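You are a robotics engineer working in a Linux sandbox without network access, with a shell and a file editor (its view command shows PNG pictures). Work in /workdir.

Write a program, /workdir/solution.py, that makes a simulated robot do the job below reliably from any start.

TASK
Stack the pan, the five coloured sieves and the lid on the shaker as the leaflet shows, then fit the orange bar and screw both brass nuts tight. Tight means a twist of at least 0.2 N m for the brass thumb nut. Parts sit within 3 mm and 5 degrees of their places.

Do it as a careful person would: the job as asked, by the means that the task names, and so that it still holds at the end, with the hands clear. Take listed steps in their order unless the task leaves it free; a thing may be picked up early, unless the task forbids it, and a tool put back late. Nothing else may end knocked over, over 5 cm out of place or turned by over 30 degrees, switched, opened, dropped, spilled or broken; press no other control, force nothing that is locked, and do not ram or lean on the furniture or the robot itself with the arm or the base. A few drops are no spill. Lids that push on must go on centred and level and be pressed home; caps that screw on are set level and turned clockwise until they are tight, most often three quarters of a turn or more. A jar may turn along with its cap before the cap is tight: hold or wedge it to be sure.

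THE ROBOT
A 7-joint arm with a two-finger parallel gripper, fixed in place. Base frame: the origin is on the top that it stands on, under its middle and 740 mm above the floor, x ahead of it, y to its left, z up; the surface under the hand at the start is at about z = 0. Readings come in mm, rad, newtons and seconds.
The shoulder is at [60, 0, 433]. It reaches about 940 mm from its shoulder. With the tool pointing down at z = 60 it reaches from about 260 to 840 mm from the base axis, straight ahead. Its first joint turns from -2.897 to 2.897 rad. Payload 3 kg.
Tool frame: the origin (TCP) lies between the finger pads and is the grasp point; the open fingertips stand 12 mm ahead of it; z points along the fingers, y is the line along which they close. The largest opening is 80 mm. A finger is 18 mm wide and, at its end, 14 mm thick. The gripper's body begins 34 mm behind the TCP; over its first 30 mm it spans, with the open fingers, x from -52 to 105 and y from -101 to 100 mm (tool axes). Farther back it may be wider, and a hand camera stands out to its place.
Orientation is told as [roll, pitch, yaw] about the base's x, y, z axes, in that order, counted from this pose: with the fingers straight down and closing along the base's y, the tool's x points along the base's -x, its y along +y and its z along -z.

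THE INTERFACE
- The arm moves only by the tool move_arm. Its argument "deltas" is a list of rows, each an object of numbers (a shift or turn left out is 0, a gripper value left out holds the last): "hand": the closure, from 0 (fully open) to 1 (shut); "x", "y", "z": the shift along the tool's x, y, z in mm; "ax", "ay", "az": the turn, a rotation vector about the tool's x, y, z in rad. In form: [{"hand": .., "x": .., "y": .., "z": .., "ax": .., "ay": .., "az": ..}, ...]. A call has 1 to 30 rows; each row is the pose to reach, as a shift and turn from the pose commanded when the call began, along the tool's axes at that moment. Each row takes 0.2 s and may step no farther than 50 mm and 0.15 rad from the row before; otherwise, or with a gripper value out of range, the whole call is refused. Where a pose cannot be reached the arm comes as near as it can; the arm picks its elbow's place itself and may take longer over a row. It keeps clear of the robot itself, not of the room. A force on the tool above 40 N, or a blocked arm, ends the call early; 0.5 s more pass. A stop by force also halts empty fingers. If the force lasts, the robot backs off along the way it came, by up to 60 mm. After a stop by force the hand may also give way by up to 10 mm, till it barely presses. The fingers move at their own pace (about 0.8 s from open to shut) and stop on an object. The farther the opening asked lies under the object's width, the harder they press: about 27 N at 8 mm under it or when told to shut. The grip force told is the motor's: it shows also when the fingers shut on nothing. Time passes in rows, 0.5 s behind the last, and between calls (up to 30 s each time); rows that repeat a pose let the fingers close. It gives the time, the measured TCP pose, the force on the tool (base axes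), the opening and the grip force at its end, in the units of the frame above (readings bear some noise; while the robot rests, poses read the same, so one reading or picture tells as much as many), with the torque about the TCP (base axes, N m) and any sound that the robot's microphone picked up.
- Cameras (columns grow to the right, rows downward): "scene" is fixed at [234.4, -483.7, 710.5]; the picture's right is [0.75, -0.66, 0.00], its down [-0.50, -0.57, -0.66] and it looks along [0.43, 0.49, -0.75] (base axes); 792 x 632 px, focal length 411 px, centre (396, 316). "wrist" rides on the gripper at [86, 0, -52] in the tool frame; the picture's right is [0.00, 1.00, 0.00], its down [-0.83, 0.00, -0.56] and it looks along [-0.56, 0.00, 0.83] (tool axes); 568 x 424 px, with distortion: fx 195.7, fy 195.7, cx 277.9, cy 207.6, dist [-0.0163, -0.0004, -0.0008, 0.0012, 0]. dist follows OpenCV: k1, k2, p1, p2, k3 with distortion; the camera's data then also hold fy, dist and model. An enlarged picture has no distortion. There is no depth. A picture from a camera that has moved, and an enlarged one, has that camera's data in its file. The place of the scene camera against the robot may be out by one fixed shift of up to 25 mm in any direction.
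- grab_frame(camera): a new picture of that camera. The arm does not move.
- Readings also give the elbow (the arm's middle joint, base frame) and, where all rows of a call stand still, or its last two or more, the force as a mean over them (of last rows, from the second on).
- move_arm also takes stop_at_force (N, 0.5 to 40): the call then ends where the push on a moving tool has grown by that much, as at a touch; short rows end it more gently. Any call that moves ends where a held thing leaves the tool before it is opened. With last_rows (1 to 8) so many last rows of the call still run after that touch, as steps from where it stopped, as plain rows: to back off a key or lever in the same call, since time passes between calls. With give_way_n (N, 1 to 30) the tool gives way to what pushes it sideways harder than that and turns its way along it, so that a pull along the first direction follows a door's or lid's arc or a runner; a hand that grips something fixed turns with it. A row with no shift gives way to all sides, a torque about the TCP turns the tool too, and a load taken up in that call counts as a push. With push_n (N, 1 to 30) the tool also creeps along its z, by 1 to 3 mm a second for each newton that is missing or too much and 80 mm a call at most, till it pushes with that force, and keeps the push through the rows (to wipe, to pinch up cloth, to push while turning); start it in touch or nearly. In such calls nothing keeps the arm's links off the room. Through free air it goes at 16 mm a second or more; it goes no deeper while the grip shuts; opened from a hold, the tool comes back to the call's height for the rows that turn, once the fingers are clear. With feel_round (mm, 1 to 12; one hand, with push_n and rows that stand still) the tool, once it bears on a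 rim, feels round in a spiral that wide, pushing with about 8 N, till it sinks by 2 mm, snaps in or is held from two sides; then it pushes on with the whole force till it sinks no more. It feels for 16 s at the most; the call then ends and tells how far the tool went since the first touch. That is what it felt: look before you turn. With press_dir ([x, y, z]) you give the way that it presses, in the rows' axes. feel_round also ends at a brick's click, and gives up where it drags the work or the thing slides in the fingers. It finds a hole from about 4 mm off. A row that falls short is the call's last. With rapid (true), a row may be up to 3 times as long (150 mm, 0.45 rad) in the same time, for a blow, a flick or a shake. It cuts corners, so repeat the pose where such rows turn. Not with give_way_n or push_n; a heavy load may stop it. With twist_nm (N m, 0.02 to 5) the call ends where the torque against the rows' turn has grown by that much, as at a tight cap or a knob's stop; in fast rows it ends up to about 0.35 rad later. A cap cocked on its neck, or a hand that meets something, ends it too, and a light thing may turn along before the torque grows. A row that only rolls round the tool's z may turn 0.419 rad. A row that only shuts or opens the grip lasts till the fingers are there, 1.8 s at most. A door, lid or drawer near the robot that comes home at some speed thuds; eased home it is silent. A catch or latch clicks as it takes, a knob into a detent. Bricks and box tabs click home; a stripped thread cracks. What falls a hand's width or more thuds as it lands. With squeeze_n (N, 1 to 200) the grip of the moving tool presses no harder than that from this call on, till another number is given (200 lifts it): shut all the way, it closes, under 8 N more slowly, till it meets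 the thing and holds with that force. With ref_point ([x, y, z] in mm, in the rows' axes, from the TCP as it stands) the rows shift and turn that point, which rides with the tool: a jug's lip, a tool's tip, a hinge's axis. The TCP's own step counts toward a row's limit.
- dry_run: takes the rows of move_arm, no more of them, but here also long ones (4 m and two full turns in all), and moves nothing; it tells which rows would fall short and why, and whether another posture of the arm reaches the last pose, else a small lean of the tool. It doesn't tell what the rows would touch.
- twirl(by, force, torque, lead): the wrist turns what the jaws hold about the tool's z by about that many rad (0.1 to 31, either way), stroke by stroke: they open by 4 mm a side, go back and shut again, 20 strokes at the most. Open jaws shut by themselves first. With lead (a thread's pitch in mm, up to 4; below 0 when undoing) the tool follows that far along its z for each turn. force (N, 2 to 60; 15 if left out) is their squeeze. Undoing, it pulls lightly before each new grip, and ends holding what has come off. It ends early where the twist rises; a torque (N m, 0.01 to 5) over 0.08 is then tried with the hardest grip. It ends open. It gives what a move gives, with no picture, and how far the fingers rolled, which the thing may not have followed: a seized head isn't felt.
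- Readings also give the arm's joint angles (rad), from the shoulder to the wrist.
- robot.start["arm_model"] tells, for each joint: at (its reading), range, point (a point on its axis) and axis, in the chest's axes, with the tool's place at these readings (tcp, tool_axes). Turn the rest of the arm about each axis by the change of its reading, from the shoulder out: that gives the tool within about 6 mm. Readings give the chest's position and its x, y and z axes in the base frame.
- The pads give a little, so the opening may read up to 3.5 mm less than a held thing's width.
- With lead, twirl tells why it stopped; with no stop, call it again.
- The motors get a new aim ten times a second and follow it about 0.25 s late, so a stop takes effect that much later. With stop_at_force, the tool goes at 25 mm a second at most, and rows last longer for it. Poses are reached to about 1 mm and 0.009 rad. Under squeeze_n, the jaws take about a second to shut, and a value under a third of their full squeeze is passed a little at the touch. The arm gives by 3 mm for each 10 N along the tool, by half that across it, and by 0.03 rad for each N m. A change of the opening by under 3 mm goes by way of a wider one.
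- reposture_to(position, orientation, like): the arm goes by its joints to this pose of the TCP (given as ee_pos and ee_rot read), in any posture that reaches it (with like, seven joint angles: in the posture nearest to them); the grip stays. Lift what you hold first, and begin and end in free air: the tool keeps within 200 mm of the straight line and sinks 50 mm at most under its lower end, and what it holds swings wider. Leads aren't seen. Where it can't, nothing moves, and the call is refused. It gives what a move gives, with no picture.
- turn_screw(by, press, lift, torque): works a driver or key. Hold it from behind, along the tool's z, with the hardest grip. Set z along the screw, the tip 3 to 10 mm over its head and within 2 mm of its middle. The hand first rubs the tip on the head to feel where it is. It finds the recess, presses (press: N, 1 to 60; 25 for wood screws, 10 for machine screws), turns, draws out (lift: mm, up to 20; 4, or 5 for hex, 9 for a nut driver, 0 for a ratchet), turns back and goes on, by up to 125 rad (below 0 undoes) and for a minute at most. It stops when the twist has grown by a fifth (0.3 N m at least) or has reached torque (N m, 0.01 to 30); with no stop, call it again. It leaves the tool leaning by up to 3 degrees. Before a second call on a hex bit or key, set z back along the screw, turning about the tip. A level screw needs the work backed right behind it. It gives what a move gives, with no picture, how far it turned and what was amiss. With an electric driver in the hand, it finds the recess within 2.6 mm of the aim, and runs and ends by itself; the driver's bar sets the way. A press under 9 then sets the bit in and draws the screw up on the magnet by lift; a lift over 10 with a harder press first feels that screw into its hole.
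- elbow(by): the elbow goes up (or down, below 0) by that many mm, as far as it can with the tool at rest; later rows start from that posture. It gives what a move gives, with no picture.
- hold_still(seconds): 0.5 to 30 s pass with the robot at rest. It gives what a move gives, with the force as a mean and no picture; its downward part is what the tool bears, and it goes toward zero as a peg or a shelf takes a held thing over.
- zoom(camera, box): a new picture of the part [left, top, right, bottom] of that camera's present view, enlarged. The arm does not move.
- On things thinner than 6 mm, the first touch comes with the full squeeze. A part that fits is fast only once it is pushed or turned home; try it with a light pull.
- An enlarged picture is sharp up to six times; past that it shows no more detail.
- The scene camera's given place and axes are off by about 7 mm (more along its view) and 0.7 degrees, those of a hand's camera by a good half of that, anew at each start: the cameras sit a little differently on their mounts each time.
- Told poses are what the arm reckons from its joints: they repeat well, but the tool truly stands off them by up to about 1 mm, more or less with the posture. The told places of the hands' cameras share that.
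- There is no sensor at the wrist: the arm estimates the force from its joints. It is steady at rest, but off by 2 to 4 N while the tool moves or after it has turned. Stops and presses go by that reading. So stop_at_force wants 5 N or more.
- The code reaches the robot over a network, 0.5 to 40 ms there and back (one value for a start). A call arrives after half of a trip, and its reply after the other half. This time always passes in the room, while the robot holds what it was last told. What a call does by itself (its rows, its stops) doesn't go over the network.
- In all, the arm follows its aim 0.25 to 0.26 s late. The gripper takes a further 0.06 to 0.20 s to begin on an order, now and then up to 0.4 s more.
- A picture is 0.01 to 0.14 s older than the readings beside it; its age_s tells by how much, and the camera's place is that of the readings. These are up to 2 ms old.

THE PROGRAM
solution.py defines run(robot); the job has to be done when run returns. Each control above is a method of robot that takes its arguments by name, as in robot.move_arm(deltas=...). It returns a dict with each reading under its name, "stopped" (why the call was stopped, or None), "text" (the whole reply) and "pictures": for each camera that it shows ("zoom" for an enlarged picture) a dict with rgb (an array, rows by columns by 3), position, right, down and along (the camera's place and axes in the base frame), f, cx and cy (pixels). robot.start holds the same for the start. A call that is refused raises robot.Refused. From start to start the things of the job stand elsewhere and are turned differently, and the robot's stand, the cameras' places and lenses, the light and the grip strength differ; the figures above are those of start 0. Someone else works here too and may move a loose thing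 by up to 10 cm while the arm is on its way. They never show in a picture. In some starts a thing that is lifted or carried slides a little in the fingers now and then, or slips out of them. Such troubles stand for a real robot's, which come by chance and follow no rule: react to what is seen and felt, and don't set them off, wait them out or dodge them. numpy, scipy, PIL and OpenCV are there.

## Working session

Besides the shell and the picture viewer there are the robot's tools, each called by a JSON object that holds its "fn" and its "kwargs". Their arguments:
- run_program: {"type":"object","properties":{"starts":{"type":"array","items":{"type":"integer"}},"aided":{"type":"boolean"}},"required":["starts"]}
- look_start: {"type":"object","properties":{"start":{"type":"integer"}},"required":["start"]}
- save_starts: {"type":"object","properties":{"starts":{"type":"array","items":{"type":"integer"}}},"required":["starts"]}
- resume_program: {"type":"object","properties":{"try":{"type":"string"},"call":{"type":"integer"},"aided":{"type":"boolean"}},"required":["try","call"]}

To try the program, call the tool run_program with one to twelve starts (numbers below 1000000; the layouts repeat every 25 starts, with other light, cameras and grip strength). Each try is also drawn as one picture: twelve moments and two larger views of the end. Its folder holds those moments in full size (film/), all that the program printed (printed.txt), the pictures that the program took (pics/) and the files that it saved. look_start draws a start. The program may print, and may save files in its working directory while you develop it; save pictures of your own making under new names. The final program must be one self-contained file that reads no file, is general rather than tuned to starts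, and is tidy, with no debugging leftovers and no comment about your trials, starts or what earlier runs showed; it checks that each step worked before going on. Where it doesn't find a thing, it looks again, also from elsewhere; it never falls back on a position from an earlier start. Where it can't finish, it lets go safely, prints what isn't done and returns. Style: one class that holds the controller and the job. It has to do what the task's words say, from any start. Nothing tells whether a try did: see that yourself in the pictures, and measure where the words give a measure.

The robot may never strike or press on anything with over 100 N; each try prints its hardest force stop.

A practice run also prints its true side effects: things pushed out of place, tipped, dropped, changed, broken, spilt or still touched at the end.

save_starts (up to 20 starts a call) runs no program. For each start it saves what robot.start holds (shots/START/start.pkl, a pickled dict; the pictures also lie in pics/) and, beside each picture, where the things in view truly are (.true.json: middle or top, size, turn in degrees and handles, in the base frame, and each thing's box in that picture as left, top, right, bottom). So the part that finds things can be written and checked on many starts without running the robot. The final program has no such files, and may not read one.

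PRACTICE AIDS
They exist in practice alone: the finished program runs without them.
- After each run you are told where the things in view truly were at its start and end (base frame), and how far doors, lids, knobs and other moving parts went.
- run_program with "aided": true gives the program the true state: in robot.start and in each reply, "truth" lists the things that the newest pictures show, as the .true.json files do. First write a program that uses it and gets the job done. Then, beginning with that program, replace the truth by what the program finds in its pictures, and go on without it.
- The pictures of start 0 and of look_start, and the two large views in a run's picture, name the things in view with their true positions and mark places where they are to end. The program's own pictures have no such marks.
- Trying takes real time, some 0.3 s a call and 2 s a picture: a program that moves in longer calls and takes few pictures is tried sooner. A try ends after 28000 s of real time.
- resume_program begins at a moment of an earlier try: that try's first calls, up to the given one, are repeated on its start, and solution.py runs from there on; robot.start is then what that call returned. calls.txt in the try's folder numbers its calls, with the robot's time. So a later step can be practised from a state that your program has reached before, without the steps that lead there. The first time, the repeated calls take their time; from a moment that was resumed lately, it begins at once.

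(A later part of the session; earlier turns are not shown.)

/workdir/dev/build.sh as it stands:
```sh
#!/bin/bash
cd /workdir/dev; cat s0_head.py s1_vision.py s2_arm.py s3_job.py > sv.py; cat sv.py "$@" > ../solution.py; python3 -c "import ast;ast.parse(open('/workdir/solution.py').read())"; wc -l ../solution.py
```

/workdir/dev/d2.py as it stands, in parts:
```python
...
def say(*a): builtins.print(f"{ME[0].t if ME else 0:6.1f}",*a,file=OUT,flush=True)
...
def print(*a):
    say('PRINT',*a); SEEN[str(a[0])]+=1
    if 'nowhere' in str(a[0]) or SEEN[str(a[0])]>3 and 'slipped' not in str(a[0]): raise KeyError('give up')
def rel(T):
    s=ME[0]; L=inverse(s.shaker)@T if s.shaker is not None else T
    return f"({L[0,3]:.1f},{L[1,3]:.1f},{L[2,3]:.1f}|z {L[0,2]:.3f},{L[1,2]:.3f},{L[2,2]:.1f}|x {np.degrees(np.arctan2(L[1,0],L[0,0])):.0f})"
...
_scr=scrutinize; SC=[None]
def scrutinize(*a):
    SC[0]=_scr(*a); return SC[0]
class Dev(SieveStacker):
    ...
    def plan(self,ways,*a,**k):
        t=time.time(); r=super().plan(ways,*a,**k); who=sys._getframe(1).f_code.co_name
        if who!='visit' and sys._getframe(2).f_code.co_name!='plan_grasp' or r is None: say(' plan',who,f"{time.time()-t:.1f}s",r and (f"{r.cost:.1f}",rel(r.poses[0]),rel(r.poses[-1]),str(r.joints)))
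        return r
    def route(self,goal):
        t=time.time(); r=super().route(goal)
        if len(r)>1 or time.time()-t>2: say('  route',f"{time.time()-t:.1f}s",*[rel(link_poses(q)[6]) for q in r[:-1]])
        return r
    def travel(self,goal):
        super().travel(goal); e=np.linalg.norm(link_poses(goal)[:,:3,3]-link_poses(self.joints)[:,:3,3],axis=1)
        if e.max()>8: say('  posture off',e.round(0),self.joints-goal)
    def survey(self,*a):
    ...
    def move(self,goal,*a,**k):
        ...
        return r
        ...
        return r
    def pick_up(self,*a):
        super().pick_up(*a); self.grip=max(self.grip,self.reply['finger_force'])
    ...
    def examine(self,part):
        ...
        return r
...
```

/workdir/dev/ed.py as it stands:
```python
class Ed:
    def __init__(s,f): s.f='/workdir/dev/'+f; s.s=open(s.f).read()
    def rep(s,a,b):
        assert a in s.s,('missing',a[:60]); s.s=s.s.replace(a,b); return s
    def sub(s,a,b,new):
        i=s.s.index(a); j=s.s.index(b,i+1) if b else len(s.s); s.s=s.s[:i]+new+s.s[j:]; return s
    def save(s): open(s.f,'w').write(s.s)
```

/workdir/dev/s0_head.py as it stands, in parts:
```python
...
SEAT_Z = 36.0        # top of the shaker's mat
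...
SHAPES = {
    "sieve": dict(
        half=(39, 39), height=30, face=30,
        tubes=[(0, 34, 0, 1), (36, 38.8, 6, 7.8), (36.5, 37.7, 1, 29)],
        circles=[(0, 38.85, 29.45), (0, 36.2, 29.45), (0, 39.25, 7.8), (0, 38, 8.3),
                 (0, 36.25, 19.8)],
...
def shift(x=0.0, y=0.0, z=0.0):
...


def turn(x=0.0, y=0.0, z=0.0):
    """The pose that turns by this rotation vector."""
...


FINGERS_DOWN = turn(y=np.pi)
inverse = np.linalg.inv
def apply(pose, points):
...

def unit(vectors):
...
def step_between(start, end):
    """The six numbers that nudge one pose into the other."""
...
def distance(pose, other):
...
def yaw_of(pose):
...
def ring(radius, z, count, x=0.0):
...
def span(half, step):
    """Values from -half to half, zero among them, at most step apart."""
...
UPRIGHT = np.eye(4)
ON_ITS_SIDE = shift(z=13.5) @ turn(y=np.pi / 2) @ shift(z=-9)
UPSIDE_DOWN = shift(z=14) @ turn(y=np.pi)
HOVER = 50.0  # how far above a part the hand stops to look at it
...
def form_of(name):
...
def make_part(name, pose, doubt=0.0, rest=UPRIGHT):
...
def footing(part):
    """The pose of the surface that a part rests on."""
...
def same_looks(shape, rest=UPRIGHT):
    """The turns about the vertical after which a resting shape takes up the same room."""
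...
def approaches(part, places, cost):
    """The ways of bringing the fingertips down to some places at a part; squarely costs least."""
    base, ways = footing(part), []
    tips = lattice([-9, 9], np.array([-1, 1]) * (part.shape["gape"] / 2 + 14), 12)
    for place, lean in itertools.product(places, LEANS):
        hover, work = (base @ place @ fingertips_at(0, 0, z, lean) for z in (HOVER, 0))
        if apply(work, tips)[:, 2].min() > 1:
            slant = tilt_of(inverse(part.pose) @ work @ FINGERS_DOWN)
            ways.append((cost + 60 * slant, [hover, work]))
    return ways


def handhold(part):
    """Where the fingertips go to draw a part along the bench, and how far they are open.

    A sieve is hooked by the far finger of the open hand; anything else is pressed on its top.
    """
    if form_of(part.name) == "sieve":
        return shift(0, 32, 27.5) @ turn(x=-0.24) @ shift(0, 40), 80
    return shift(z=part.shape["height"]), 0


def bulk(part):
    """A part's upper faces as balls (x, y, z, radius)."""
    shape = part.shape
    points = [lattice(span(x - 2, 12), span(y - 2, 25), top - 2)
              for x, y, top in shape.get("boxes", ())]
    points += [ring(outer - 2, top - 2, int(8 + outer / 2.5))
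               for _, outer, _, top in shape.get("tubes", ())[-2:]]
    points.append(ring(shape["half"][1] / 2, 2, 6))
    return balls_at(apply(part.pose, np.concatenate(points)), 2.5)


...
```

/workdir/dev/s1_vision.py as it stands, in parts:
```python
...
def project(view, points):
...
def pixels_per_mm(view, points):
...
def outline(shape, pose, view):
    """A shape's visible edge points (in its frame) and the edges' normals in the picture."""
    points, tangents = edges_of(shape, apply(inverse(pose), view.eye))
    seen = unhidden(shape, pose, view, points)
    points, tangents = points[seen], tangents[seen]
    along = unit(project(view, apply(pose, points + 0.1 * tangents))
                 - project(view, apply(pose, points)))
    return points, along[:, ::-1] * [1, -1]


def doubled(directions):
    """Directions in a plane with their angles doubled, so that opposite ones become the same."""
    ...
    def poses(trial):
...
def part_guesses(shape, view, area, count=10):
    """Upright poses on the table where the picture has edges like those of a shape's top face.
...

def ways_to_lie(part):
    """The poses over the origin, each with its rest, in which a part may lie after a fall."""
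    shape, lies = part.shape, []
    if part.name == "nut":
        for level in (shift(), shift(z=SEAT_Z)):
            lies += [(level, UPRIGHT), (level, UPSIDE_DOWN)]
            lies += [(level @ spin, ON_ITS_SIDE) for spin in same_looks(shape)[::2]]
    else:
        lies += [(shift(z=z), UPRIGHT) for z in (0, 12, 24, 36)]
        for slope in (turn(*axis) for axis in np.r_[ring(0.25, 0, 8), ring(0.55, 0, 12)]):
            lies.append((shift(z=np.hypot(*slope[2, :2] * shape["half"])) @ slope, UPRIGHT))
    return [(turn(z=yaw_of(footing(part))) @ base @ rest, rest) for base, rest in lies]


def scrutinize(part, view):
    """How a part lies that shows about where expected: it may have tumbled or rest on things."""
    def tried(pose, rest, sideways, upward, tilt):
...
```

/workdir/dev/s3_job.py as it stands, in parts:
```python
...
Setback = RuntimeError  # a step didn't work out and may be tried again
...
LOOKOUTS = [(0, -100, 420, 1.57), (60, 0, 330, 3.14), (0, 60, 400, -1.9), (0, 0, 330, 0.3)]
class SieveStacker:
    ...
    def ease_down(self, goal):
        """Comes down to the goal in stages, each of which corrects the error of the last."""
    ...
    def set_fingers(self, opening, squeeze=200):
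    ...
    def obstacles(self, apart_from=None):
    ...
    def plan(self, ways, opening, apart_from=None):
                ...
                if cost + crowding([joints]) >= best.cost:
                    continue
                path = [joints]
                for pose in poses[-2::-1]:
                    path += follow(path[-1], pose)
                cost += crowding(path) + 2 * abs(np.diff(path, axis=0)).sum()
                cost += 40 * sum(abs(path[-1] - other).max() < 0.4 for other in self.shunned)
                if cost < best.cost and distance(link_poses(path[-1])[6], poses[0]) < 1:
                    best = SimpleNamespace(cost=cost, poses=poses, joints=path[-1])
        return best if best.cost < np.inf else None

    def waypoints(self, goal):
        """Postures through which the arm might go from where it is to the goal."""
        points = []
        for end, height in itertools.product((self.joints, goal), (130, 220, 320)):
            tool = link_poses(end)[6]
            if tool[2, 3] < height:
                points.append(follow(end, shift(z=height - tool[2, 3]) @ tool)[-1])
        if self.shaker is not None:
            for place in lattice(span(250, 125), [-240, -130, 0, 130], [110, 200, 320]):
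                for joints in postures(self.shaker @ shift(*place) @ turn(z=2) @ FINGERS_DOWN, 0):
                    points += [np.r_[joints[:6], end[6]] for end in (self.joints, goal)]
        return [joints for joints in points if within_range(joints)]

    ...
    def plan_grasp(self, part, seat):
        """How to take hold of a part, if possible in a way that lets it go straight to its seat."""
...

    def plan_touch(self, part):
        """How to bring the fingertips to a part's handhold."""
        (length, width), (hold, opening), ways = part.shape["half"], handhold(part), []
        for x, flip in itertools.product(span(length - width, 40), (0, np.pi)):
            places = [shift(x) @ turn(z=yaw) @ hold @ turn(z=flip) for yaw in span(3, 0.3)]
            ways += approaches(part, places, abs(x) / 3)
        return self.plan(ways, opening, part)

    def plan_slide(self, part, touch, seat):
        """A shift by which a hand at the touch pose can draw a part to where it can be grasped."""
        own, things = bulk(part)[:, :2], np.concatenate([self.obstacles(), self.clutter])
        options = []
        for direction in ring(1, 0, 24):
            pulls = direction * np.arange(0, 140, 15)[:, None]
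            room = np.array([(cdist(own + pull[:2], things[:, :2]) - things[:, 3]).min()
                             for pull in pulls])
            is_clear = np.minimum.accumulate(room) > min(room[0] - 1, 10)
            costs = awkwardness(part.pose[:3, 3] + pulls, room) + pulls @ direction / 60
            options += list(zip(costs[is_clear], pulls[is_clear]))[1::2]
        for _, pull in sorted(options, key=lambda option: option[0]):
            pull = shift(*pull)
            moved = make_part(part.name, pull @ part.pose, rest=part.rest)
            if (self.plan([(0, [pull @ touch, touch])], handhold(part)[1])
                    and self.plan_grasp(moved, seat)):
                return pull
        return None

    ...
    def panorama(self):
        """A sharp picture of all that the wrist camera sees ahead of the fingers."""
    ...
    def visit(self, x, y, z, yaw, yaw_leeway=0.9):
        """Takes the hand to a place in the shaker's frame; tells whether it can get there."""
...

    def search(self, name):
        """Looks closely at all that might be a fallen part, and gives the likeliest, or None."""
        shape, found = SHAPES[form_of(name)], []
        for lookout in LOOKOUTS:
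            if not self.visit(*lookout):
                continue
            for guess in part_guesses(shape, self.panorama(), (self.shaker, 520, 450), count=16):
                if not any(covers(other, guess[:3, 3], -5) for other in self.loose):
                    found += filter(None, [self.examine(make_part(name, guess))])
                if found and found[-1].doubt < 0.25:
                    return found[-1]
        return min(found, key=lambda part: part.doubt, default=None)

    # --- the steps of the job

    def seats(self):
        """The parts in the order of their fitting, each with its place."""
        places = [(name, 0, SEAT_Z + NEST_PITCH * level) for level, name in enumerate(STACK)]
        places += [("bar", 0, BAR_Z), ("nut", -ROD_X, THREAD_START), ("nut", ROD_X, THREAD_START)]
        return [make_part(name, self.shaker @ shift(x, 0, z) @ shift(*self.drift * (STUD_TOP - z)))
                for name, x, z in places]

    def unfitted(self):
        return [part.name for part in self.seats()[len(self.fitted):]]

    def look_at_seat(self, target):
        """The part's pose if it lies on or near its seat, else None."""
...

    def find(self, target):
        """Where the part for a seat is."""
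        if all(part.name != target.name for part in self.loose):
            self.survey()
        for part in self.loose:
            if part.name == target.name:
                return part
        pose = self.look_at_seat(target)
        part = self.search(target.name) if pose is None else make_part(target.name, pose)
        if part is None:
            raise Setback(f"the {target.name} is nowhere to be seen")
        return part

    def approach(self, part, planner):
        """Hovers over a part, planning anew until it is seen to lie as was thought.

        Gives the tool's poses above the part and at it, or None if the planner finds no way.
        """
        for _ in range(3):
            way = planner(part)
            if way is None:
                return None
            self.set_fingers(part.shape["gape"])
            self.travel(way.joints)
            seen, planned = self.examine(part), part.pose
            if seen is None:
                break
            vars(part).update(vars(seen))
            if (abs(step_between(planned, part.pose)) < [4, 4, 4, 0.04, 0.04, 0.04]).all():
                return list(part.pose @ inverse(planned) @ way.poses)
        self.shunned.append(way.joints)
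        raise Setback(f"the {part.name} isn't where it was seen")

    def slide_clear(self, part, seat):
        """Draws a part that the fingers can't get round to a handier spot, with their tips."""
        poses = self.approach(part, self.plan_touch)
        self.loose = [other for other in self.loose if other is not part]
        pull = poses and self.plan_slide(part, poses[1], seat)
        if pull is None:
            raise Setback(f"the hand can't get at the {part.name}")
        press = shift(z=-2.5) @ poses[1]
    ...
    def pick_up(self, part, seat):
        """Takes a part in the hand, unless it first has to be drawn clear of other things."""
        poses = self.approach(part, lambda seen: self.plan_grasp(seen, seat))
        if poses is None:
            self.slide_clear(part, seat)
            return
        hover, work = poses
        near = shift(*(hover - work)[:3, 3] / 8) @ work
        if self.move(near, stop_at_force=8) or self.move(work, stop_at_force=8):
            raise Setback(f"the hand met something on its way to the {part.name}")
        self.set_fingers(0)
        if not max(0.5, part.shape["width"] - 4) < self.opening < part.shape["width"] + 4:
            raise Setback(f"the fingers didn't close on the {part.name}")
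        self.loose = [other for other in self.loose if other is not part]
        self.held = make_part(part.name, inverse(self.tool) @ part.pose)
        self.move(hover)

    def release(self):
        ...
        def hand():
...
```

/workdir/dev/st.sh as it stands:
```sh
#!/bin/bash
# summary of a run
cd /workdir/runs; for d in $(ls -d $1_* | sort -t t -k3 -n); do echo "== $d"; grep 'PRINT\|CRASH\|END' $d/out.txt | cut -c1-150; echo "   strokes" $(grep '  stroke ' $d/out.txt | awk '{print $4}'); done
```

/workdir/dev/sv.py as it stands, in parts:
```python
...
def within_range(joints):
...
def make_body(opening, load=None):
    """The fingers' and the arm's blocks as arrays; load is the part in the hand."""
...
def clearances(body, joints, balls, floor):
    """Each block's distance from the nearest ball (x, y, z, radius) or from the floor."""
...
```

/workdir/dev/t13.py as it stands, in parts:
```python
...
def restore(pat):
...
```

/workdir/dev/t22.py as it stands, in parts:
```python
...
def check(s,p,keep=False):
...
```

View /workdir/dev/a.png

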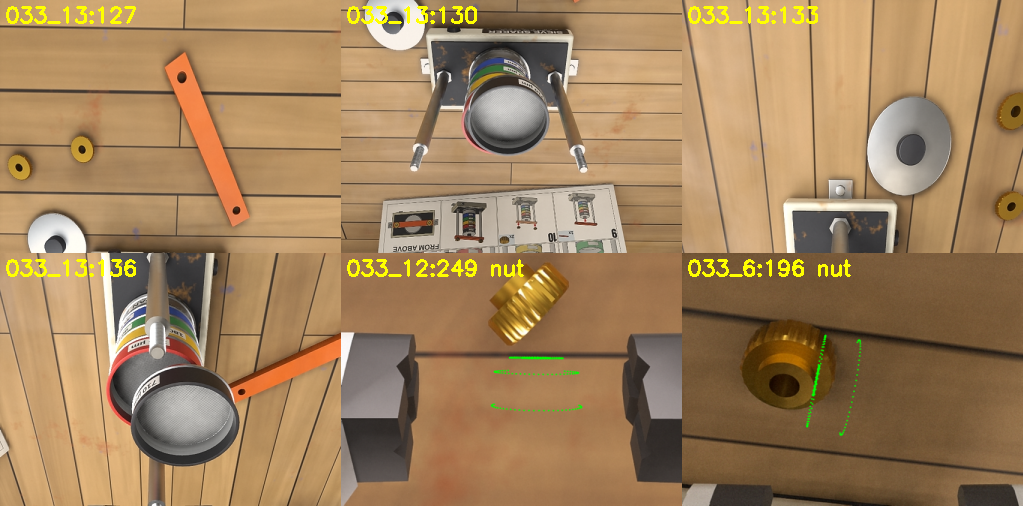

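```bash
cd /workdir/dev && python3 - <<'EOF'
from ed import Ed
e=Ed('s0_head.py')
e.sub('def handhold(part):','def bulk(part):','''def handholds(part):
    """Where the fingertips may go to draw a part along the bench, and how far they are open.

    They press on its top or reach into it; a far sieve is hooked by one finger of the open hand.
    """
    if form_of(part.name) == "sieve":
        return [(shift(z=23), 0), (shift(0, 32, 27.5) @ turn(x=-0.24) @ shift(0, 40), 80)]
    return [(shift(z=part.shape["height"]), 0)]


''')
e.rep("cost + 60 * slant,","cost + 20 * slant * (3 + slant),").save()
e=Ed('s1_vision.py')
e.sub('def ways_to_lie(part):','def scrutinize(','''def ways_to_lie(part):
    """The poses over the origin, each with its rest, in which a part may lie after a fall."""
    shape, level = part.shape, footing(part)[2, 3]
    if part.name == "nut":
        lies = [(shift(), UPRIGHT), (shift(), UPSIDE_DOWN)]
        lies += [(spin, ON_ITS_SIDE) for spin in same_looks(shape)[::2]]
    else:
        level = level - 12 if level > SEAT_Z + 12 else 0
        lies = [(shift(z=z), UPRIGHT) for z in (0, 12, 24, 36)]
        for slope in (turn(*axis) for axis in np.r_[ring(0.25, 0, 8), ring(0.55, 0, 12)]):
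            lies.append((shift(z=np.hypot(*slope[2, :2] * shape["half"])) @ slope, UPRIGHT))
    surface = shift(z=level) @ turn(z=yaw_of(footing(part)))
    return [(surface @ base @ rest, rest) for base, rest in lies]


''')
e.rep('''    points, tangents = points[seen], tangents[seen]
    along = unit(project(view, apply(pose, points + 0.1 * tangents))
                 - project(view, apply(pose, points)))
    return points, along[:, ::-1] * [1, -1]
''','''    points, tangents = points[seen], tangents[seen]
    pixels = project(view, apply(pose, points))
    normals = unit(project(view, apply(pose, points + 0.1 * tangents)) - pixels)[:, ::-1] * [1, -1]
    cells = np.rint(2 * pixels / pixels_per_mm(view, pose[:3, 3]))
    apart = np.sort(np.unique(cells, axis=0, return_index=True)[1])
    return points[apart], normals[apart]
''').save()
e=Ed('s3_job.py')
e.rep("SimpleNamespace(cost=cost, poses=poses, joints=path[-1])","SimpleNamespace(cost=cost, poses=poses, joints=path[-1], opening=opening)")
e.sub('    def plan_touch(','        own, things =','''    def plan_touch(self, part):
        """How to bring the fingertips to one of a part's handholds."""
        length, width = part.shape["half"]
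        for hold, opening in handholds(part):
            ways = []
            for x, flip in itertools.product(span(length - width, 40), (0, np.pi)):
                places = [shift(x) @ turn(z=yaw) @ hold @ turn(z=flip) for yaw in span(3, 0.3)]
                ways += approaches(part, places, abs(x) / 3)
            way = self.plan(ways, opening, part)
            if way:
                return way
        return None

    def plan_slide(self, part, way, seat):
        """A shift by which the hand, come this way, can draw a part to where it can be grasped."""
''')
e.rep('''        options = []
        for direction''','''        touch, options = way.poses[-1], []
        for direction''')
e.rep("handhold(part)[1])\n                    and","way.opening)\n                    and")
e.sub('    def search(','    # --- the steps','''    def search(self, name):
        """Looks closely at all that might be a fallen part, and gives the likeliest, or None."""
        shape, found = SHAPES[form_of(name)], []
        ledges = [part.pose[2, 3] + part.shape["face"] for part in self.fitted if part.name != "nut"]
        areas = [((self.shaker @ shift(z=z), 110, 70), 3) for z in [SEAT_Z] + ledges[-2:]]
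        areas.append(((self.shaker, 520, 450), 16))

        def is_new(pose):
            return all(distance(pose, part.pose) > 10 for part in self.loose + self.fitted)

        for lookout in LOOKOUTS:
            if not self.visit(*lookout):
                continue
            view = self.panorama()
            for area, count in areas:
                for guess in filter(is_new, part_guesses(shape, view, area, count)):
                    part = self.examine(make_part(name, guess))
                    if part and is_new(part.pose):
                        if part.doubt < 0.2:
                            return part
                        found.append(part)
        return min(found, key=lambda part: part.doubt, default=None)

''')
e.sub('    def find(','    def pick_up(','''    def find(self, target):
        """Where the part for a seat is. Each vain trip lessens the trust in a doubtful sighting."""
        if all(part.name != target.name for part in self.loose):
            self.survey()
        for part in self.loose:
            if part.name == target.name and part.doubt * len(self.shunned) < 0.4:
                return part
        self.loose = [part for part in self.loose if part.name != target.name]
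        pose = self.look_at_seat(target)
        part = self.search(target.name) if pose is None else make_part(target.name, pose)
        if part is None:
            raise Setback(f"the {target.name} is nowhere to be seen")
        self.loose.append(part)
        return part

    def approach(self, part, planner):
        """Hovers over a part, planning anew until it is seen to lie as was thought.

        Gives the way down to it, or None if the planner finds none.
        """
        for _ in range(3):
            way = planner(part)
            if way is None:
                return None
            self.set_fingers(part.shape["gape"])
            self.travel(way.joints)
            seen, planned = self.examine(part), part.pose
            if seen is None:
                break
            vars(part).update(vars(seen))
            if (abs(step_between(planned, part.pose)) < [4, 4, 4, 0.04, 0.04, 0.04]).all():
                way.poses = part.pose @ inverse(planned) @ way.poses
                return way
        self.shunned.append(way.joints)
        raise Setback(f"the {part.name} isn't where it was seen")

    def slide_clear(self, part, seat):
        """Draws a part that the fingers can't get round to a handier spot, with their tips."""
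        way = self.approach(part, self.plan_touch)
        self.loose = [other for other in self.loose if other is not part]
        pull = way and self.plan_slide(part, way, seat)
        if pull is None:
            self.shunned.append(self.joints)
            raise Setback(f"the hand can't get at the {part.name}")
        press = shift(z=-2.5) @ way.poses[-1]
        self.set_fingers(way.opening)
        self.ease_down(shift(z=6) @ press)
        self.move(press, pace=1.5)
        if self.move(pull @ press, stop_at_force=25):
            raise Setback(f"the {part.name} caught on something")
        self.move(shift(z=HOVER) @ self.tool)

''')
e.rep('''        poses = self.approach(part, lambda seen: self.plan_grasp(seen, seat))
        if poses is None:''','''        way = self.approach(part, lambda seen: self.plan_grasp(seen, seat))
        if way is None:''').rep("hover, work = poses","hover, work = way.poses").save()
EOF
./build.sh d2.py e11.py; cat > t26.py <<'EOF'
from t22 import *
s=restore('033_start5'); s.loose=[make_part('black',s.shaker@shift(-256.8,63.3))]
z=np.array([-.388,-.388,.836]); ax=np.cross([0,0,1],z); 
check(s,make_part('red',s.shaker@shift(-296.4,23.3,18.2)@turn(*unit(ax)*np.arccos(z[2]))),True)
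s=restore('033_start16'); print(s.joints,within_range(s.joints),apply(inverse(s.shaker),s.tool[:3,3]))
print(clearances(make_body(s.opening),s.joints,s.obstacles(),30))
w=s.plan([(0,[s.shaker@shift(0,-100,420)@turn(z=1.57)@FINGERS_DOWN])],37); print(w.joints)
try: print(s.route(w.joints))
except Exception as e: print(e)
EOF
python3 t26.py; ls t*.py; cat t21.py 2>/dev/null | head -30
```

```text
1639 ../solution.py
red [163.6  227.42] D 250 grasp None 1.3
  touch None 3.3
[ 2.01  1.21 -1.27  2.72 -0.18  0.46 -1.11] True [-140.23  139.2   252.6 ]
[108.42 148.38 118.53 159.51 111.4  160.27 174.18 182.95 163.44 115.65 197.28 126.35 203.68 133.06 145.68  73.79]
[-0.64 -0.37 -0.    2.49  0.    1.02 -1.42]
there is no clear way for the arm
t1.py
t10.py
t11.py
t12.py
t13.py
t14.py
t15.py
t16.py
t17.py
t18.py
t19.py
t2.py
t20.py
t21.py
t22.py
t23.py
t24.py
t25.py
t26.py
t3.py
t4.py
t5.py
t6.py
t7.py
t8.py
t9.py
tmp.py
from sv import *
from util import *
import time
def nm(t): return 'nut' if 'nut' in t['name'] else 'lid' if 'lid' in t['name'] else t['name'].split()[0]
R={id(UPRIGHT):'U',id(ON_ITS_SIDE):'S',id(UPSIDE_DOWN):'D'}
for st in sys.argv[1:]:
    S,L=log('029_start'+st); pano=None
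    for i,d in enumerate(L):
        if 'panorama' in d['tag'] and 'panorama' not in L[i+1]['tag'] and 'kind' in L[i+1]:
            pano=stitched([mkview(x) for x in L[i-5:i+1]]); G={f:part_guesses(SHAPES[f],pano,(S,520,380),40) for f in('sieve','lid','nut')}
        t=d.get('truth')
        if not t or t['centre'][2]<0 or 'black' in t['name'] or not(t['tilt']>3 or 'brass' in t['name']): continue
        v=mkview(d); n=nm(t); sh=SHAPES[form_of(n)]; c=np.array(t['centre'])
        ray=c-v.eye; g=shift(*(v.eye+ray*(sh['face']-v.eye[2])/ray[2])[:2]); rank=''
        if n not in('nut','lid'): ray=c+[0,0,13]-v.eye; g=shift(*(v.eye+ray*(sh['face']-v.eye[2])/ray[2])[:2])
        if d['kind']=='far':
            ds=[distance(g,x) for x in G[form_of(n)]]; k=[j for j,x in enumerate(ds) if x<(9 if n=='nut' else 20)]; rank=f"rank {k[:1]}/{len(ds)}"
            if k: g=G[form_of(n)][k[0]]
        t0=time.time(); F=find_fallen(n,v,g); p=F[0]
        oth=[f for f in F if f.rest is not p.rest or f.pose[:3,2]@p.pose[:3,2]<.97][0]
        idn=identify(form_of(n),p.pose,v,list(COLOURS))
        print(st,i,d['kind'],n,t['tilt'],rank,'|',R[id(p.rest)],'q%.2f'%(1-p.doubt),'tilt %.0f'%np.degrees(tilt_of(p.pose)),(apply(p.pose,[0,0,sh['height']/2])-c).round(0),'2nd',R[id(oth.rest)],'%.2f'%(1-oth.doubt),idn and idn.name,'%.1fs'%(time.time()-t0))
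```

```bash
cd /workdir/dev && python3 - <<'EOF'
from ed import Ed
Ed('s3_job.py').rep('''        points = []
        for end, height in''','''        points = list(np.linspace(self.joints, goal, 5)[1:-1])
        for end, height in''').save()
EOF
cat > e13.py <<'EOF'
# test harness: let parts go between gate and seat, then do the job
class Mess(Dev):
    def deliver(s,target,way):
        rng=s.__dict__.setdefault('rng',np.random.default_rng(int(abs(s.mount[0,3])*1000)))
        if not hasattr(target,'messed') and rng.random()<(0.4 if form_of(target.name)=='sieve' else 1):
            target.messed=1; gate,above,_=way.poses; f=rng.uniform(0.2,1)
            s.travel(way.joints); s.move(shift(*(above-gate)[:3,3]*f)@gate); say('  DROP',target.name,rel(s.tool@s.held.pose))
            s.release(); raise Setback('TEST %s slipped at y %.0f'%(target.name,-125*(1-f)))
        target.messed=1
        return super().deliver(target,way)
    def tighten(s,nut):
        pass
Dev=Mess
EOF
./build.sh d2.py e13.py; python3 t26.py | tail -4
```

```text
1628 ../solution.py
[ 2.01  1.21 -1.27  2.72 -0.18  0.46 -1.11] True [-140.23  139.2   252.6 ]
[108.42 148.38 118.53 159.51 111.4  160.27 174.18 182.95 163.44 115.65 197.28 126.35 203.68 133.06 145.68  73.79]
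[-0.64 -0.37 -0.    2.49  0.    1.02 -1.42]
there is no clear way for the arm
```

{"fn": "run_program", "kwargs": {"starts": [3,4,7,10,15,20,21,22]}}

```text
start 3: the program ran to its end; ended at 675 s after 459 calls; force stops 0; side effects: none; picture: runs/034_start3/film.png
truly, at the start (base frame, mm): sieve pan middle [817.0, -204.0, 15.0], turned -125.0 degrees; blue sieve middle [206.0, 18.0, 15.0], turned -104.0 degrees; green sieve middle [495.0, -363.0, 15.0], turned 135.0 degrees; yellow sieve middle [424.0, 77.0, 15.0], turned -109.0 degrees; red sieve middle [352.0, -38.0, 15.0], turned -62.0 degrees; black sieve middle [341.0, -210.0, 15.0], turned 51.0 degrees; sieve lid middle [658.0, -324.0, 14.0], turned 128.0 degrees; clamp bar middle [545.0, -68.0, 6.0], turned 0.0 degrees; brass thumb nut middle [602.0, -385.0, 7.0], turned 96.0 degrees; brass thumb nut middle [663.0, -147.0, 7.0], turned -34.0 degrees
truly, at the end (base frame, mm): sieve pan middle [470.0, -181.0, 51.0], turned -49.0 degrees; blue sieve middle [471.0, -181.0, 75.0], turned -20.0 degrees; green sieve middle [470.0, -181.0, 99.0], turned 136.0 degrees; yellow sieve middle [471.0, -181.0, 123.0], turned 130.0 degrees; red sieve middle [471.0, -181.0, 147.0], turned -144.0 degrees; black sieve middle [470.0, -181.0, 171.0], turned 50.0 degrees; sieve lid middle [455.0, -194.0, 200.0], turned 82.0 degrees; clamp bar middle [545.0, -68.0, 6.0], turned 0.0 degrees; brass thumb nut middle [602.0, -385.0, 7.0], turned 96.0 degrees; brass thumb nut middle [663.0, -147.0, 7.0], turned -34.0 degrees

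start 4: the program ran to its end; ended at 967 s after 730 calls; force stops 2, the hardest at 40 N; side effects: none; picture: runs/034_start4/film.png
truly, at the start (base frame, mm): sieve pan middle [656.0, -262.0, 15.0], turned 130.0 degrees; blue sieve middle [224.0, -12.0, 15.0], turned -100.0 degrees; green sieve middle [457.0, -389.0, 15.0], turned -21.0 degrees; yellow sieve middle [373.0, -292.0, 15.0], turned -139.0 degrees; red sieve middle [293.0, -186.0, 15.0], turned 179.0 degrees; black sieve middle [327.0, 111.0, 15.0], turned 165.0 degrees; sieve lid middle [568.0, -430.0, 14.0], turned 46.0 degrees; clamp bar middle [448.0, -24.0, 6.0], turned -21.0 degrees; brass thumb nut middle [605.0, -152.0, 7.0], turned 29.0 degrees; brass thumb nut middle [714.0, -189.0, 7.0], turned -69.0 degrees
truly, at the end (base frame, mm): sieve pan middle [471.0, -180.0, 51.0], turned 24.0 degrees; blue sieve middle [472.0, -180.0, 75.0], turned -85.0 degrees; green sieve middle [471.0, -180.0, 99.0], turned 70.0 degrees; yellow sieve middle [470.0, -180.0, 123.0], turned -48.0 degrees; red sieve middle [470.0, -180.0, 147.0], turned 97.0 degrees; black sieve middle [470.0, -179.0, 171.0], turned 46.0 degrees; sieve lid middle [470.0, -180.0, 194.0], turned -133.0 degrees; clamp bar middle [471.0, -181.0, 214.0], turned -45.0 degrees; brass thumb nut middle [523.0, -233.0, 234.0], turned 164.0 degrees; brass thumb nut middle [418.0, -128.0, 234.0], turned -57.0 degrees; sieve leaflet middle [718.0, 64.0, 133.0], turned -47.0 degrees; bearing bar middle [737.0, -433.0, 15.0], turned -45.0 degrees

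start 7: the program ran to its end; ended at 2498 s after 1169 calls; force stops 0; side effects: none; picture: runs/034_start7/film.png
truly, at the start (base frame, mm): sieve pan middle [710.0, -347.0, 15.0], turned -34.0 degrees; blue sieve middle [239.0, -32.0, 15.0], turned -100.0 degrees; green sieve middle [449.0, -457.0, 15.0], turned -138.0 degrees; yellow sieve middle [419.0, 56.0, 15.0], turned -77.0 degrees; red sieve middle [553.0, -69.0, 15.0], turned -19.0 degrees; black sieve middle [292.0, 115.0, 15.0], turned -67.0 degrees; sieve lid middle [652.0, -203.0, 14.0], turned 47.0 degrees; clamp bar middle [327.0, -176.0, 6.0], turned 123.0 degrees; brass thumb nut middle [606.0, -341.0, 7.0], turned 27.0 degrees; brass thumb nut middle [525.0, -310.0, 7.0], turned 158.0 degrees; yellow t-shirt middle [241.0, 270.0, 35.0], its own corners (two of the hem, then the upper outer ends) [[301.0, 323.0, 2.0], [261.0, 257.0, 1.0], [160.0, 327.0, 1.0], [336.0, 261.0, 3.0]], the middle of its top edge [139.0, 242.0, 2.0], 17% lying open; sieve leaflet middle [711.0, 23.0, 133.0], turned -42.0 degrees
truly, at the end (base frame, mm): sieve pan middle [470.0, -180.0, 51.0], turned 40.0 degrees; blue sieve middle [471.0, -180.0, 75.0], turned 46.0 degrees; green sieve middle [471.0, -180.0, 99.0], turned -102.0 degrees; yellow sieve middle [470.0, -180.0, 123.0], turned -123.0 degrees; red sieve middle [470.0, -180.0, 147.0], turned -94.0 degrees; black sieve middle [456.0, -193.0, 177.0], turned 128.0 degrees; sieve lid middle [652.0, -203.0, 14.0], turned 47.0 degrees; clamp bar middle [327.0, -176.0, 6.0], turned 123.0 degrees; brass thumb nut middle [606.0, -341.0, 7.0], turned 27.0 degrees; brass thumb nut middle [525.0, -310.0, 7.0], turned 158.0 degrees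; sieve leaflet middle [711.0, 23.0, 133.0], turned -42.0 degrees

start 10: the program ran to its end; ended at 684 s after 534 calls; force stops 0; side effects: none; picture: runs/034_start10/film.png
truly, at the start (base frame, mm): sieve pan middle [654.0, -397.0, 15.0], turned -65.0 degrees; blue sieve middle [248.0, 35.0, 15.0], turned -59.0 degrees; green sieve middle [682.0, -227.0, 15.0], turned -49.0 degrees; yellow sieve middle [409.0, -34.0, 15.0], turned -11.0 degrees; red sieve middle [399.0, -287.0, 15.0], turned -37.0 degrees; black sieve middle [358.0, 131.0, 15.0], turned 72.0 degrees; sieve lid middle [463.0, -421.0, 14.0], turned 142.0 degrees; clamp bar middle [579.0, -83.0, 6.0], turned -46.0 degrees; brass thumb nut middle [850.0, -224.0, 7.0], turned -85.0 degrees; brass thumb nut middle [783.0, -353.0, 7.0], turned 87.0 degrees; sieve leaflet middle [713.0, 64.0, 133.0], turned -46.0 degrees
truly, at the end (base frame, mm): sieve pan middle [471.0, -181.0, 51.0], turned 55.0 degrees; blue sieve middle [471.0, -180.0, 75.0], turned -133.0 degrees; green sieve middle [470.0, -181.0, 99.0], turned -110.0 degrees; yellow sieve middle [470.0, -181.0, 123.0], turned 4.0 degrees; red sieve middle [471.0, -181.0, 147.0], turned -39.0 degrees; black sieve middle [471.0, -181.0, 171.0], turned -2.0 degrees; sieve lid middle [472.0, -181.0, 194.0], turned 161.0 degrees; clamp bar middle [470.0, -180.0, 214.0], turned -45.0 degrees; brass thumb nut middle [523.0, -233.0, 234.0], turned -86.0 degrees; brass thumb nut middle [418.0, -128.0, 234.0], turned -3.0 degrees; sieve leaflet middle [713.0, 64.0, 133.0], turned -46.0 degrees; bearing bar middle [737.0, -433.0, 15.0], turned -45.0 degrees

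start 15: the program ran to its end; ended at 809 s after 512 calls; force stops 0; side effects: none; picture: runs/034_start15/film.png
truly, at the start (base frame, mm): sieve pan middle [757.0, 303.0, 15.0], turned 97.0 degrees; blue sieve middle [277.0, 146.0, 15.0], turned 130.0 degrees; green sieve middle [585.0, 9.0, 15.0], turned 108.0 degrees; yellow sieve middle [318.0, 293.0, 15.0], turned 26.0 degrees; red sieve middle [455.0, 68.0, 15.0], turned -117.0 degrees; black sieve middle [141.0, 243.0, 15.0], turned 10.0 degrees; sieve lid middle [712.0, 104.0, 14.0], turned -72.0 degrees; clamp bar middle [496.0, 344.0, 6.0], turned -20.0 degrees; brass thumb nut middle [667.0, 308.0, 7.0], turned -94.0 degrees; brass thumb nut middle [688.0, 381.0, 7.0], turned 16.0 degrees; sieve leaflet middle [387.0, 533.0, 133.0], turned -4.0 degrees
truly, at the end (base frame, mm): sieve pan middle [460.0, 205.0, 51.0], turned -148.0 degrees; blue sieve middle [460.0, 205.0, 75.0], turned 175.0 degrees; green sieve middle [460.0, 205.0, 99.0], turned 123.0 degrees; yellow sieve middle [460.0, 205.0, 123.0], turned -109.0 degrees; red sieve middle [460.0, 205.0, 147.0], turned -116.0 degrees; black sieve middle [460.0, 205.0, 171.0], turned -78.0 degrees; sieve lid middle [459.0, 177.0, 200.0], turned -42.0 degrees; clamp bar middle [496.0, 344.0, 6.0], turned -20.0 degrees; brass thumb nut middle [667.0, 308.0, 7.0], turned -94.0 degrees; brass thumb nut middle [688.0, 381.0, 7.0], turned 16.0 degrees

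start 20: the program ran to its end; ended at 538 s after 295 calls; force stops 0; side effects: none; picture: runs/034_start20/film.png
truly, at the start (base frame, mm): sieve pan middle [874.0, -204.0, 15.0], turned 59.0 degrees; blue sieve middle [258.0, -3.0, 15.0], turned -74.0 degrees; green sieve middle [636.0, -424.0, 15.0], turned 126.0 degrees; yellow sieve middle [406.0, -312.0, 15.0], turned 86.0 degrees; red sieve middle [320.0, -197.0, 15.0], turned 7.0 degrees; black sieve middle [370.0, 108.0, 15.0], turned -37.0 degrees; sieve lid middle [698.0, -296.0, 14.0], turned -15.0 degrees; clamp bar middle [561.0, -120.0, 6.0], turned -31.0 degrees; brass thumb nut middle [453.0, -455.0, 7.0], turned 55.0 degrees; brass thumb nut middle [496.0, -398.0, 7.0], turned -176.0 degrees; sieve leaflet middle [658.0, 80.0, 133.0], turned -53.0 degrees
truly, at the end (base frame, mm): sieve pan middle [506.0, -216.0, 51.0], turned 105.0 degrees; blue sieve middle [456.0, -264.0, 38.0], turned 117.0 degrees; green sieve middle [636.0, -424.0, 15.0], turned 126.0 degrees; yellow sieve middle [404.0, -314.0, 15.0], turned 85.0 degrees; red sieve middle [320.0, -197.0, 15.0], turned 7.0 degrees; black sieve middle [370.0, 108.0, 15.0], turned -37.0 degrees; sieve lid middle [698.0, -296.0, 14.0], turned -15.0 degrees; clamp bar middle [561.0, -120.0, 6.0], turned -31.0 degrees; brass thumb nut middle [453.0, -455.0, 7.0], turned 55.0 degrees; brass thumb nut middle [496.0, -398.0, 7.0], turned -176.0 degrees; sieve leaflet middle [658.0, 80.0, 133.0], turned -53.0 degrees

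start 21: the program ran to its end; ended at 754 s after 474 calls; force stops 0; side effects: none; picture: runs/034_start21/film.png
truly, at the start (base frame, mm): sieve pan middle [390.0, -362.0, 15.0], turned 61.0 degrees; blue sieve middle [211.0, 34.0, 15.0], turned -72.0 degrees; green sieve middle [608.0, -154.0, 15.0], turned 62.0 degrees; yellow sieve middle [321.0, -42.0, 15.0], turned -80.0 degrees; red sieve middle [482.0, -5.0, 15.0], turned -93.0 degrees; black sieve middle [349.0, 133.0, 15.0], turned 76.0 degrees; sieve lid middle [620.0, -321.0, 14.0], turned -10.0 degrees; clamp bar middle [760.0, -220.0, 6.0], turned 164.0 degrees; brass thumb nut middle [462.0, -298.0, 7.0], turned -136.0 degrees; brass thumb nut middle [492.0, -506.0, 7.0], turned -179.0 degrees
truly, at the end (base frame, mm): sieve pan middle [435.0, -145.0, 51.0], turned -132.0 degrees; blue sieve middle [435.0, -145.0, 75.0], turned -90.0 degrees; green sieve middle [435.0, -145.0, 99.0], turned -16.0 degrees; yellow sieve middle [435.0, -145.0, 123.0], turned 40.0 degrees; red sieve middle [435.0, -145.0, 147.0], turned 126.0 degrees; black sieve middle [435.0, -145.0, 171.0], turned 6.0 degrees; sieve lid middle [417.0, -165.0, 200.0], turned 5.0 degrees; clamp bar middle [760.0, -220.0, 6.0], turned 164.0 degrees; brass thumb nut middle [462.0, -298.0, 7.0], turned -136.0 degrees

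start 22: the program ran to its end; ended at 495 s after 262 calls; force stops 0; side effects: none; picture: runs/034_start22/film.png
truly, at the start (base frame, mm): sieve pan middle [569.0, -538.0, 15.0], turned -164.0 degrees; blue sieve middle [475.0, -16.0, 15.0], turned -25.0 degrees; green sieve middle [619.0, -390.0, 15.0], turned -45.0 degrees; yellow sieve middle [626.0, -117.0, 15.0], turned 143.0 degrees; red sieve middle [318.0, -143.0, 15.0], turned -105.0 degrees; black sieve middle [342.0, 154.0, 15.0], turned -177.0 degrees; sieve lid middle [678.0, -297.0, 14.0], turned -35.0 degrees; clamp bar middle [496.0, -386.0, 6.0], turned -49.0 degrees; brass thumb nut middle [733.0, -362.0, 7.0], turned -33.0 degrees; brass thumb nut middle [739.0, -187.0, 7.0], turned -56.0 degrees; sieve leaflet middle [744.0, 20.0, 133.0], turned -44.0 degrees
truly, at the end (base frame, mm): sieve pan middle [569.0, -538.0, 15.0], turned -164.0 degrees; blue sieve middle [475.0, -16.0, 15.0], turned -25.0 degrees; green sieve middle [619.0, -390.0, 15.0], turned -45.0 degrees; yellow sieve middle [626.0, -117.0, 15.0], turned 143.0 degrees; red sieve middle [318.0, -143.0, 15.0], turned -105.0 degrees; black sieve middle [342.0, 154.0, 15.0], turned -177.0 degrees; sieve lid middle [678.0, -297.0, 14.0], turned -35.0 degrees; clamp bar middle [496.0, -386.0, 6.0], turned -49.0 degrees; brass thumb nut middle [733.0, -362.0, 7.0], turned -33.0 degrees; brass thumb nut middle [739.0, -187.0, 7.0], turned -56.0 degrees; sieve leaflet middle [744.0, 20.0, 133.0], turned -44.0 degrees
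```

```bash
cd /workdir/dev && ./st.sh 034 | grep -v 'strokes\|END' | sed 's/PRINT Setback: //'
```

```text
== 034_start3
 105.1 the blue slipped out of the fingers
 180.9 the yellow slipped out of the fingers
 246.8 TEST red slipped at y -78
 321.9 TEST lid slipped at y -15
 367.3 the hand can't get at the lid
 453.6 the hand can't get at the lid
 548.8 the hand can't get at the lid
 643.6 the hand can't get at the lid
 643.6 CRASH Traceback (most recent call last):
== 034_start4
 108.3 TEST blue slipped at y -83
 139.0 the blue isn't where it was seen
 224.0 the green slipped out of the fingers
 345.3 TEST yellow slipped at y -42
 391.8 the red slipped out of the fingers
 478.5 TEST lid slipped at y -74
 538.6 TEST bar slipped at y -92
 567.3 the bar caught on something
 648.7 TEST nut slipped at y -85
 710.1 TEST nut slipped at y -14
 743.2 the force on the tool passed its limit at 40 N (the readings are from after the stop); the commanded pose is now the measured on
 778.8 the nut slipped out of the fingers
 953.2 the hand met something on its way down
 966.6 PRINT The stack is built and clamped.
== 034_start7
 115.1 TEST blue slipped at y -96
 238.8 TEST red slipped at y -4
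 353.1 TEST black slipped at y -19
 565.2 the hand can't get at the black
1013.2 there is no clear way for the arm
1400.4 there is no clear way for the arm
1782.8 there is no clear way for the arm
2139.3 the black isn't where it was seen
2423.8 the black is nowhere to be seen
2423.8 CRASH Traceback (most recent call last):
== 034_start10
 240.9 TEST lid slipped at y -9
 331.3 TEST bar slipped at y -60
 390.6 TEST nut slipped at y -88
 444.6 TEST nut slipped at y -7
 683.5 PRINT The stack is built and clamped.
== 034_start15
  47.1 the pan isn't where it was seen
 125.5 TEST blue slipped at y -7
 278.7 TEST yellow slipped at y -12
 411.4 the black has shifted in the fingers
 461.0 TEST lid slipped at y -25
 512.3 the hand can't get at the lid
 597.5 the hand can't get at the lid
 682.8 the hand can't get at the lid
 774.9 the hand can't get at the lid
 774.9 CRASH Traceback (most recent call last):
== 034_start20
  82.5 TEST pan slipped at y -73
 244.9 TEST blue slipped at y -50
 474.4 the blue is nowhere to be seen
 474.4 CRASH Traceback (most recent call last):
== 034_start21
  59.3 the pan slipped out of the fingers
 193.4 TEST green slipped at y -63
 262.0 TEST yellow slipped at y -84
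 379.1 TEST lid slipped at y -23
 431.6 the hand can't get at the lid
 527.2 the hand can't get at the lid
 620.3 the hand can't get at the lid
 721.4 the hand can't get at the lid
 721.4 CRASH Traceback (most recent call last):
== 034_start22
 251.7 the pan isn't where it was seen
 452.3 the pan is nowhere to be seen
 452.3 CRASH Traceback (most recent call last):
```

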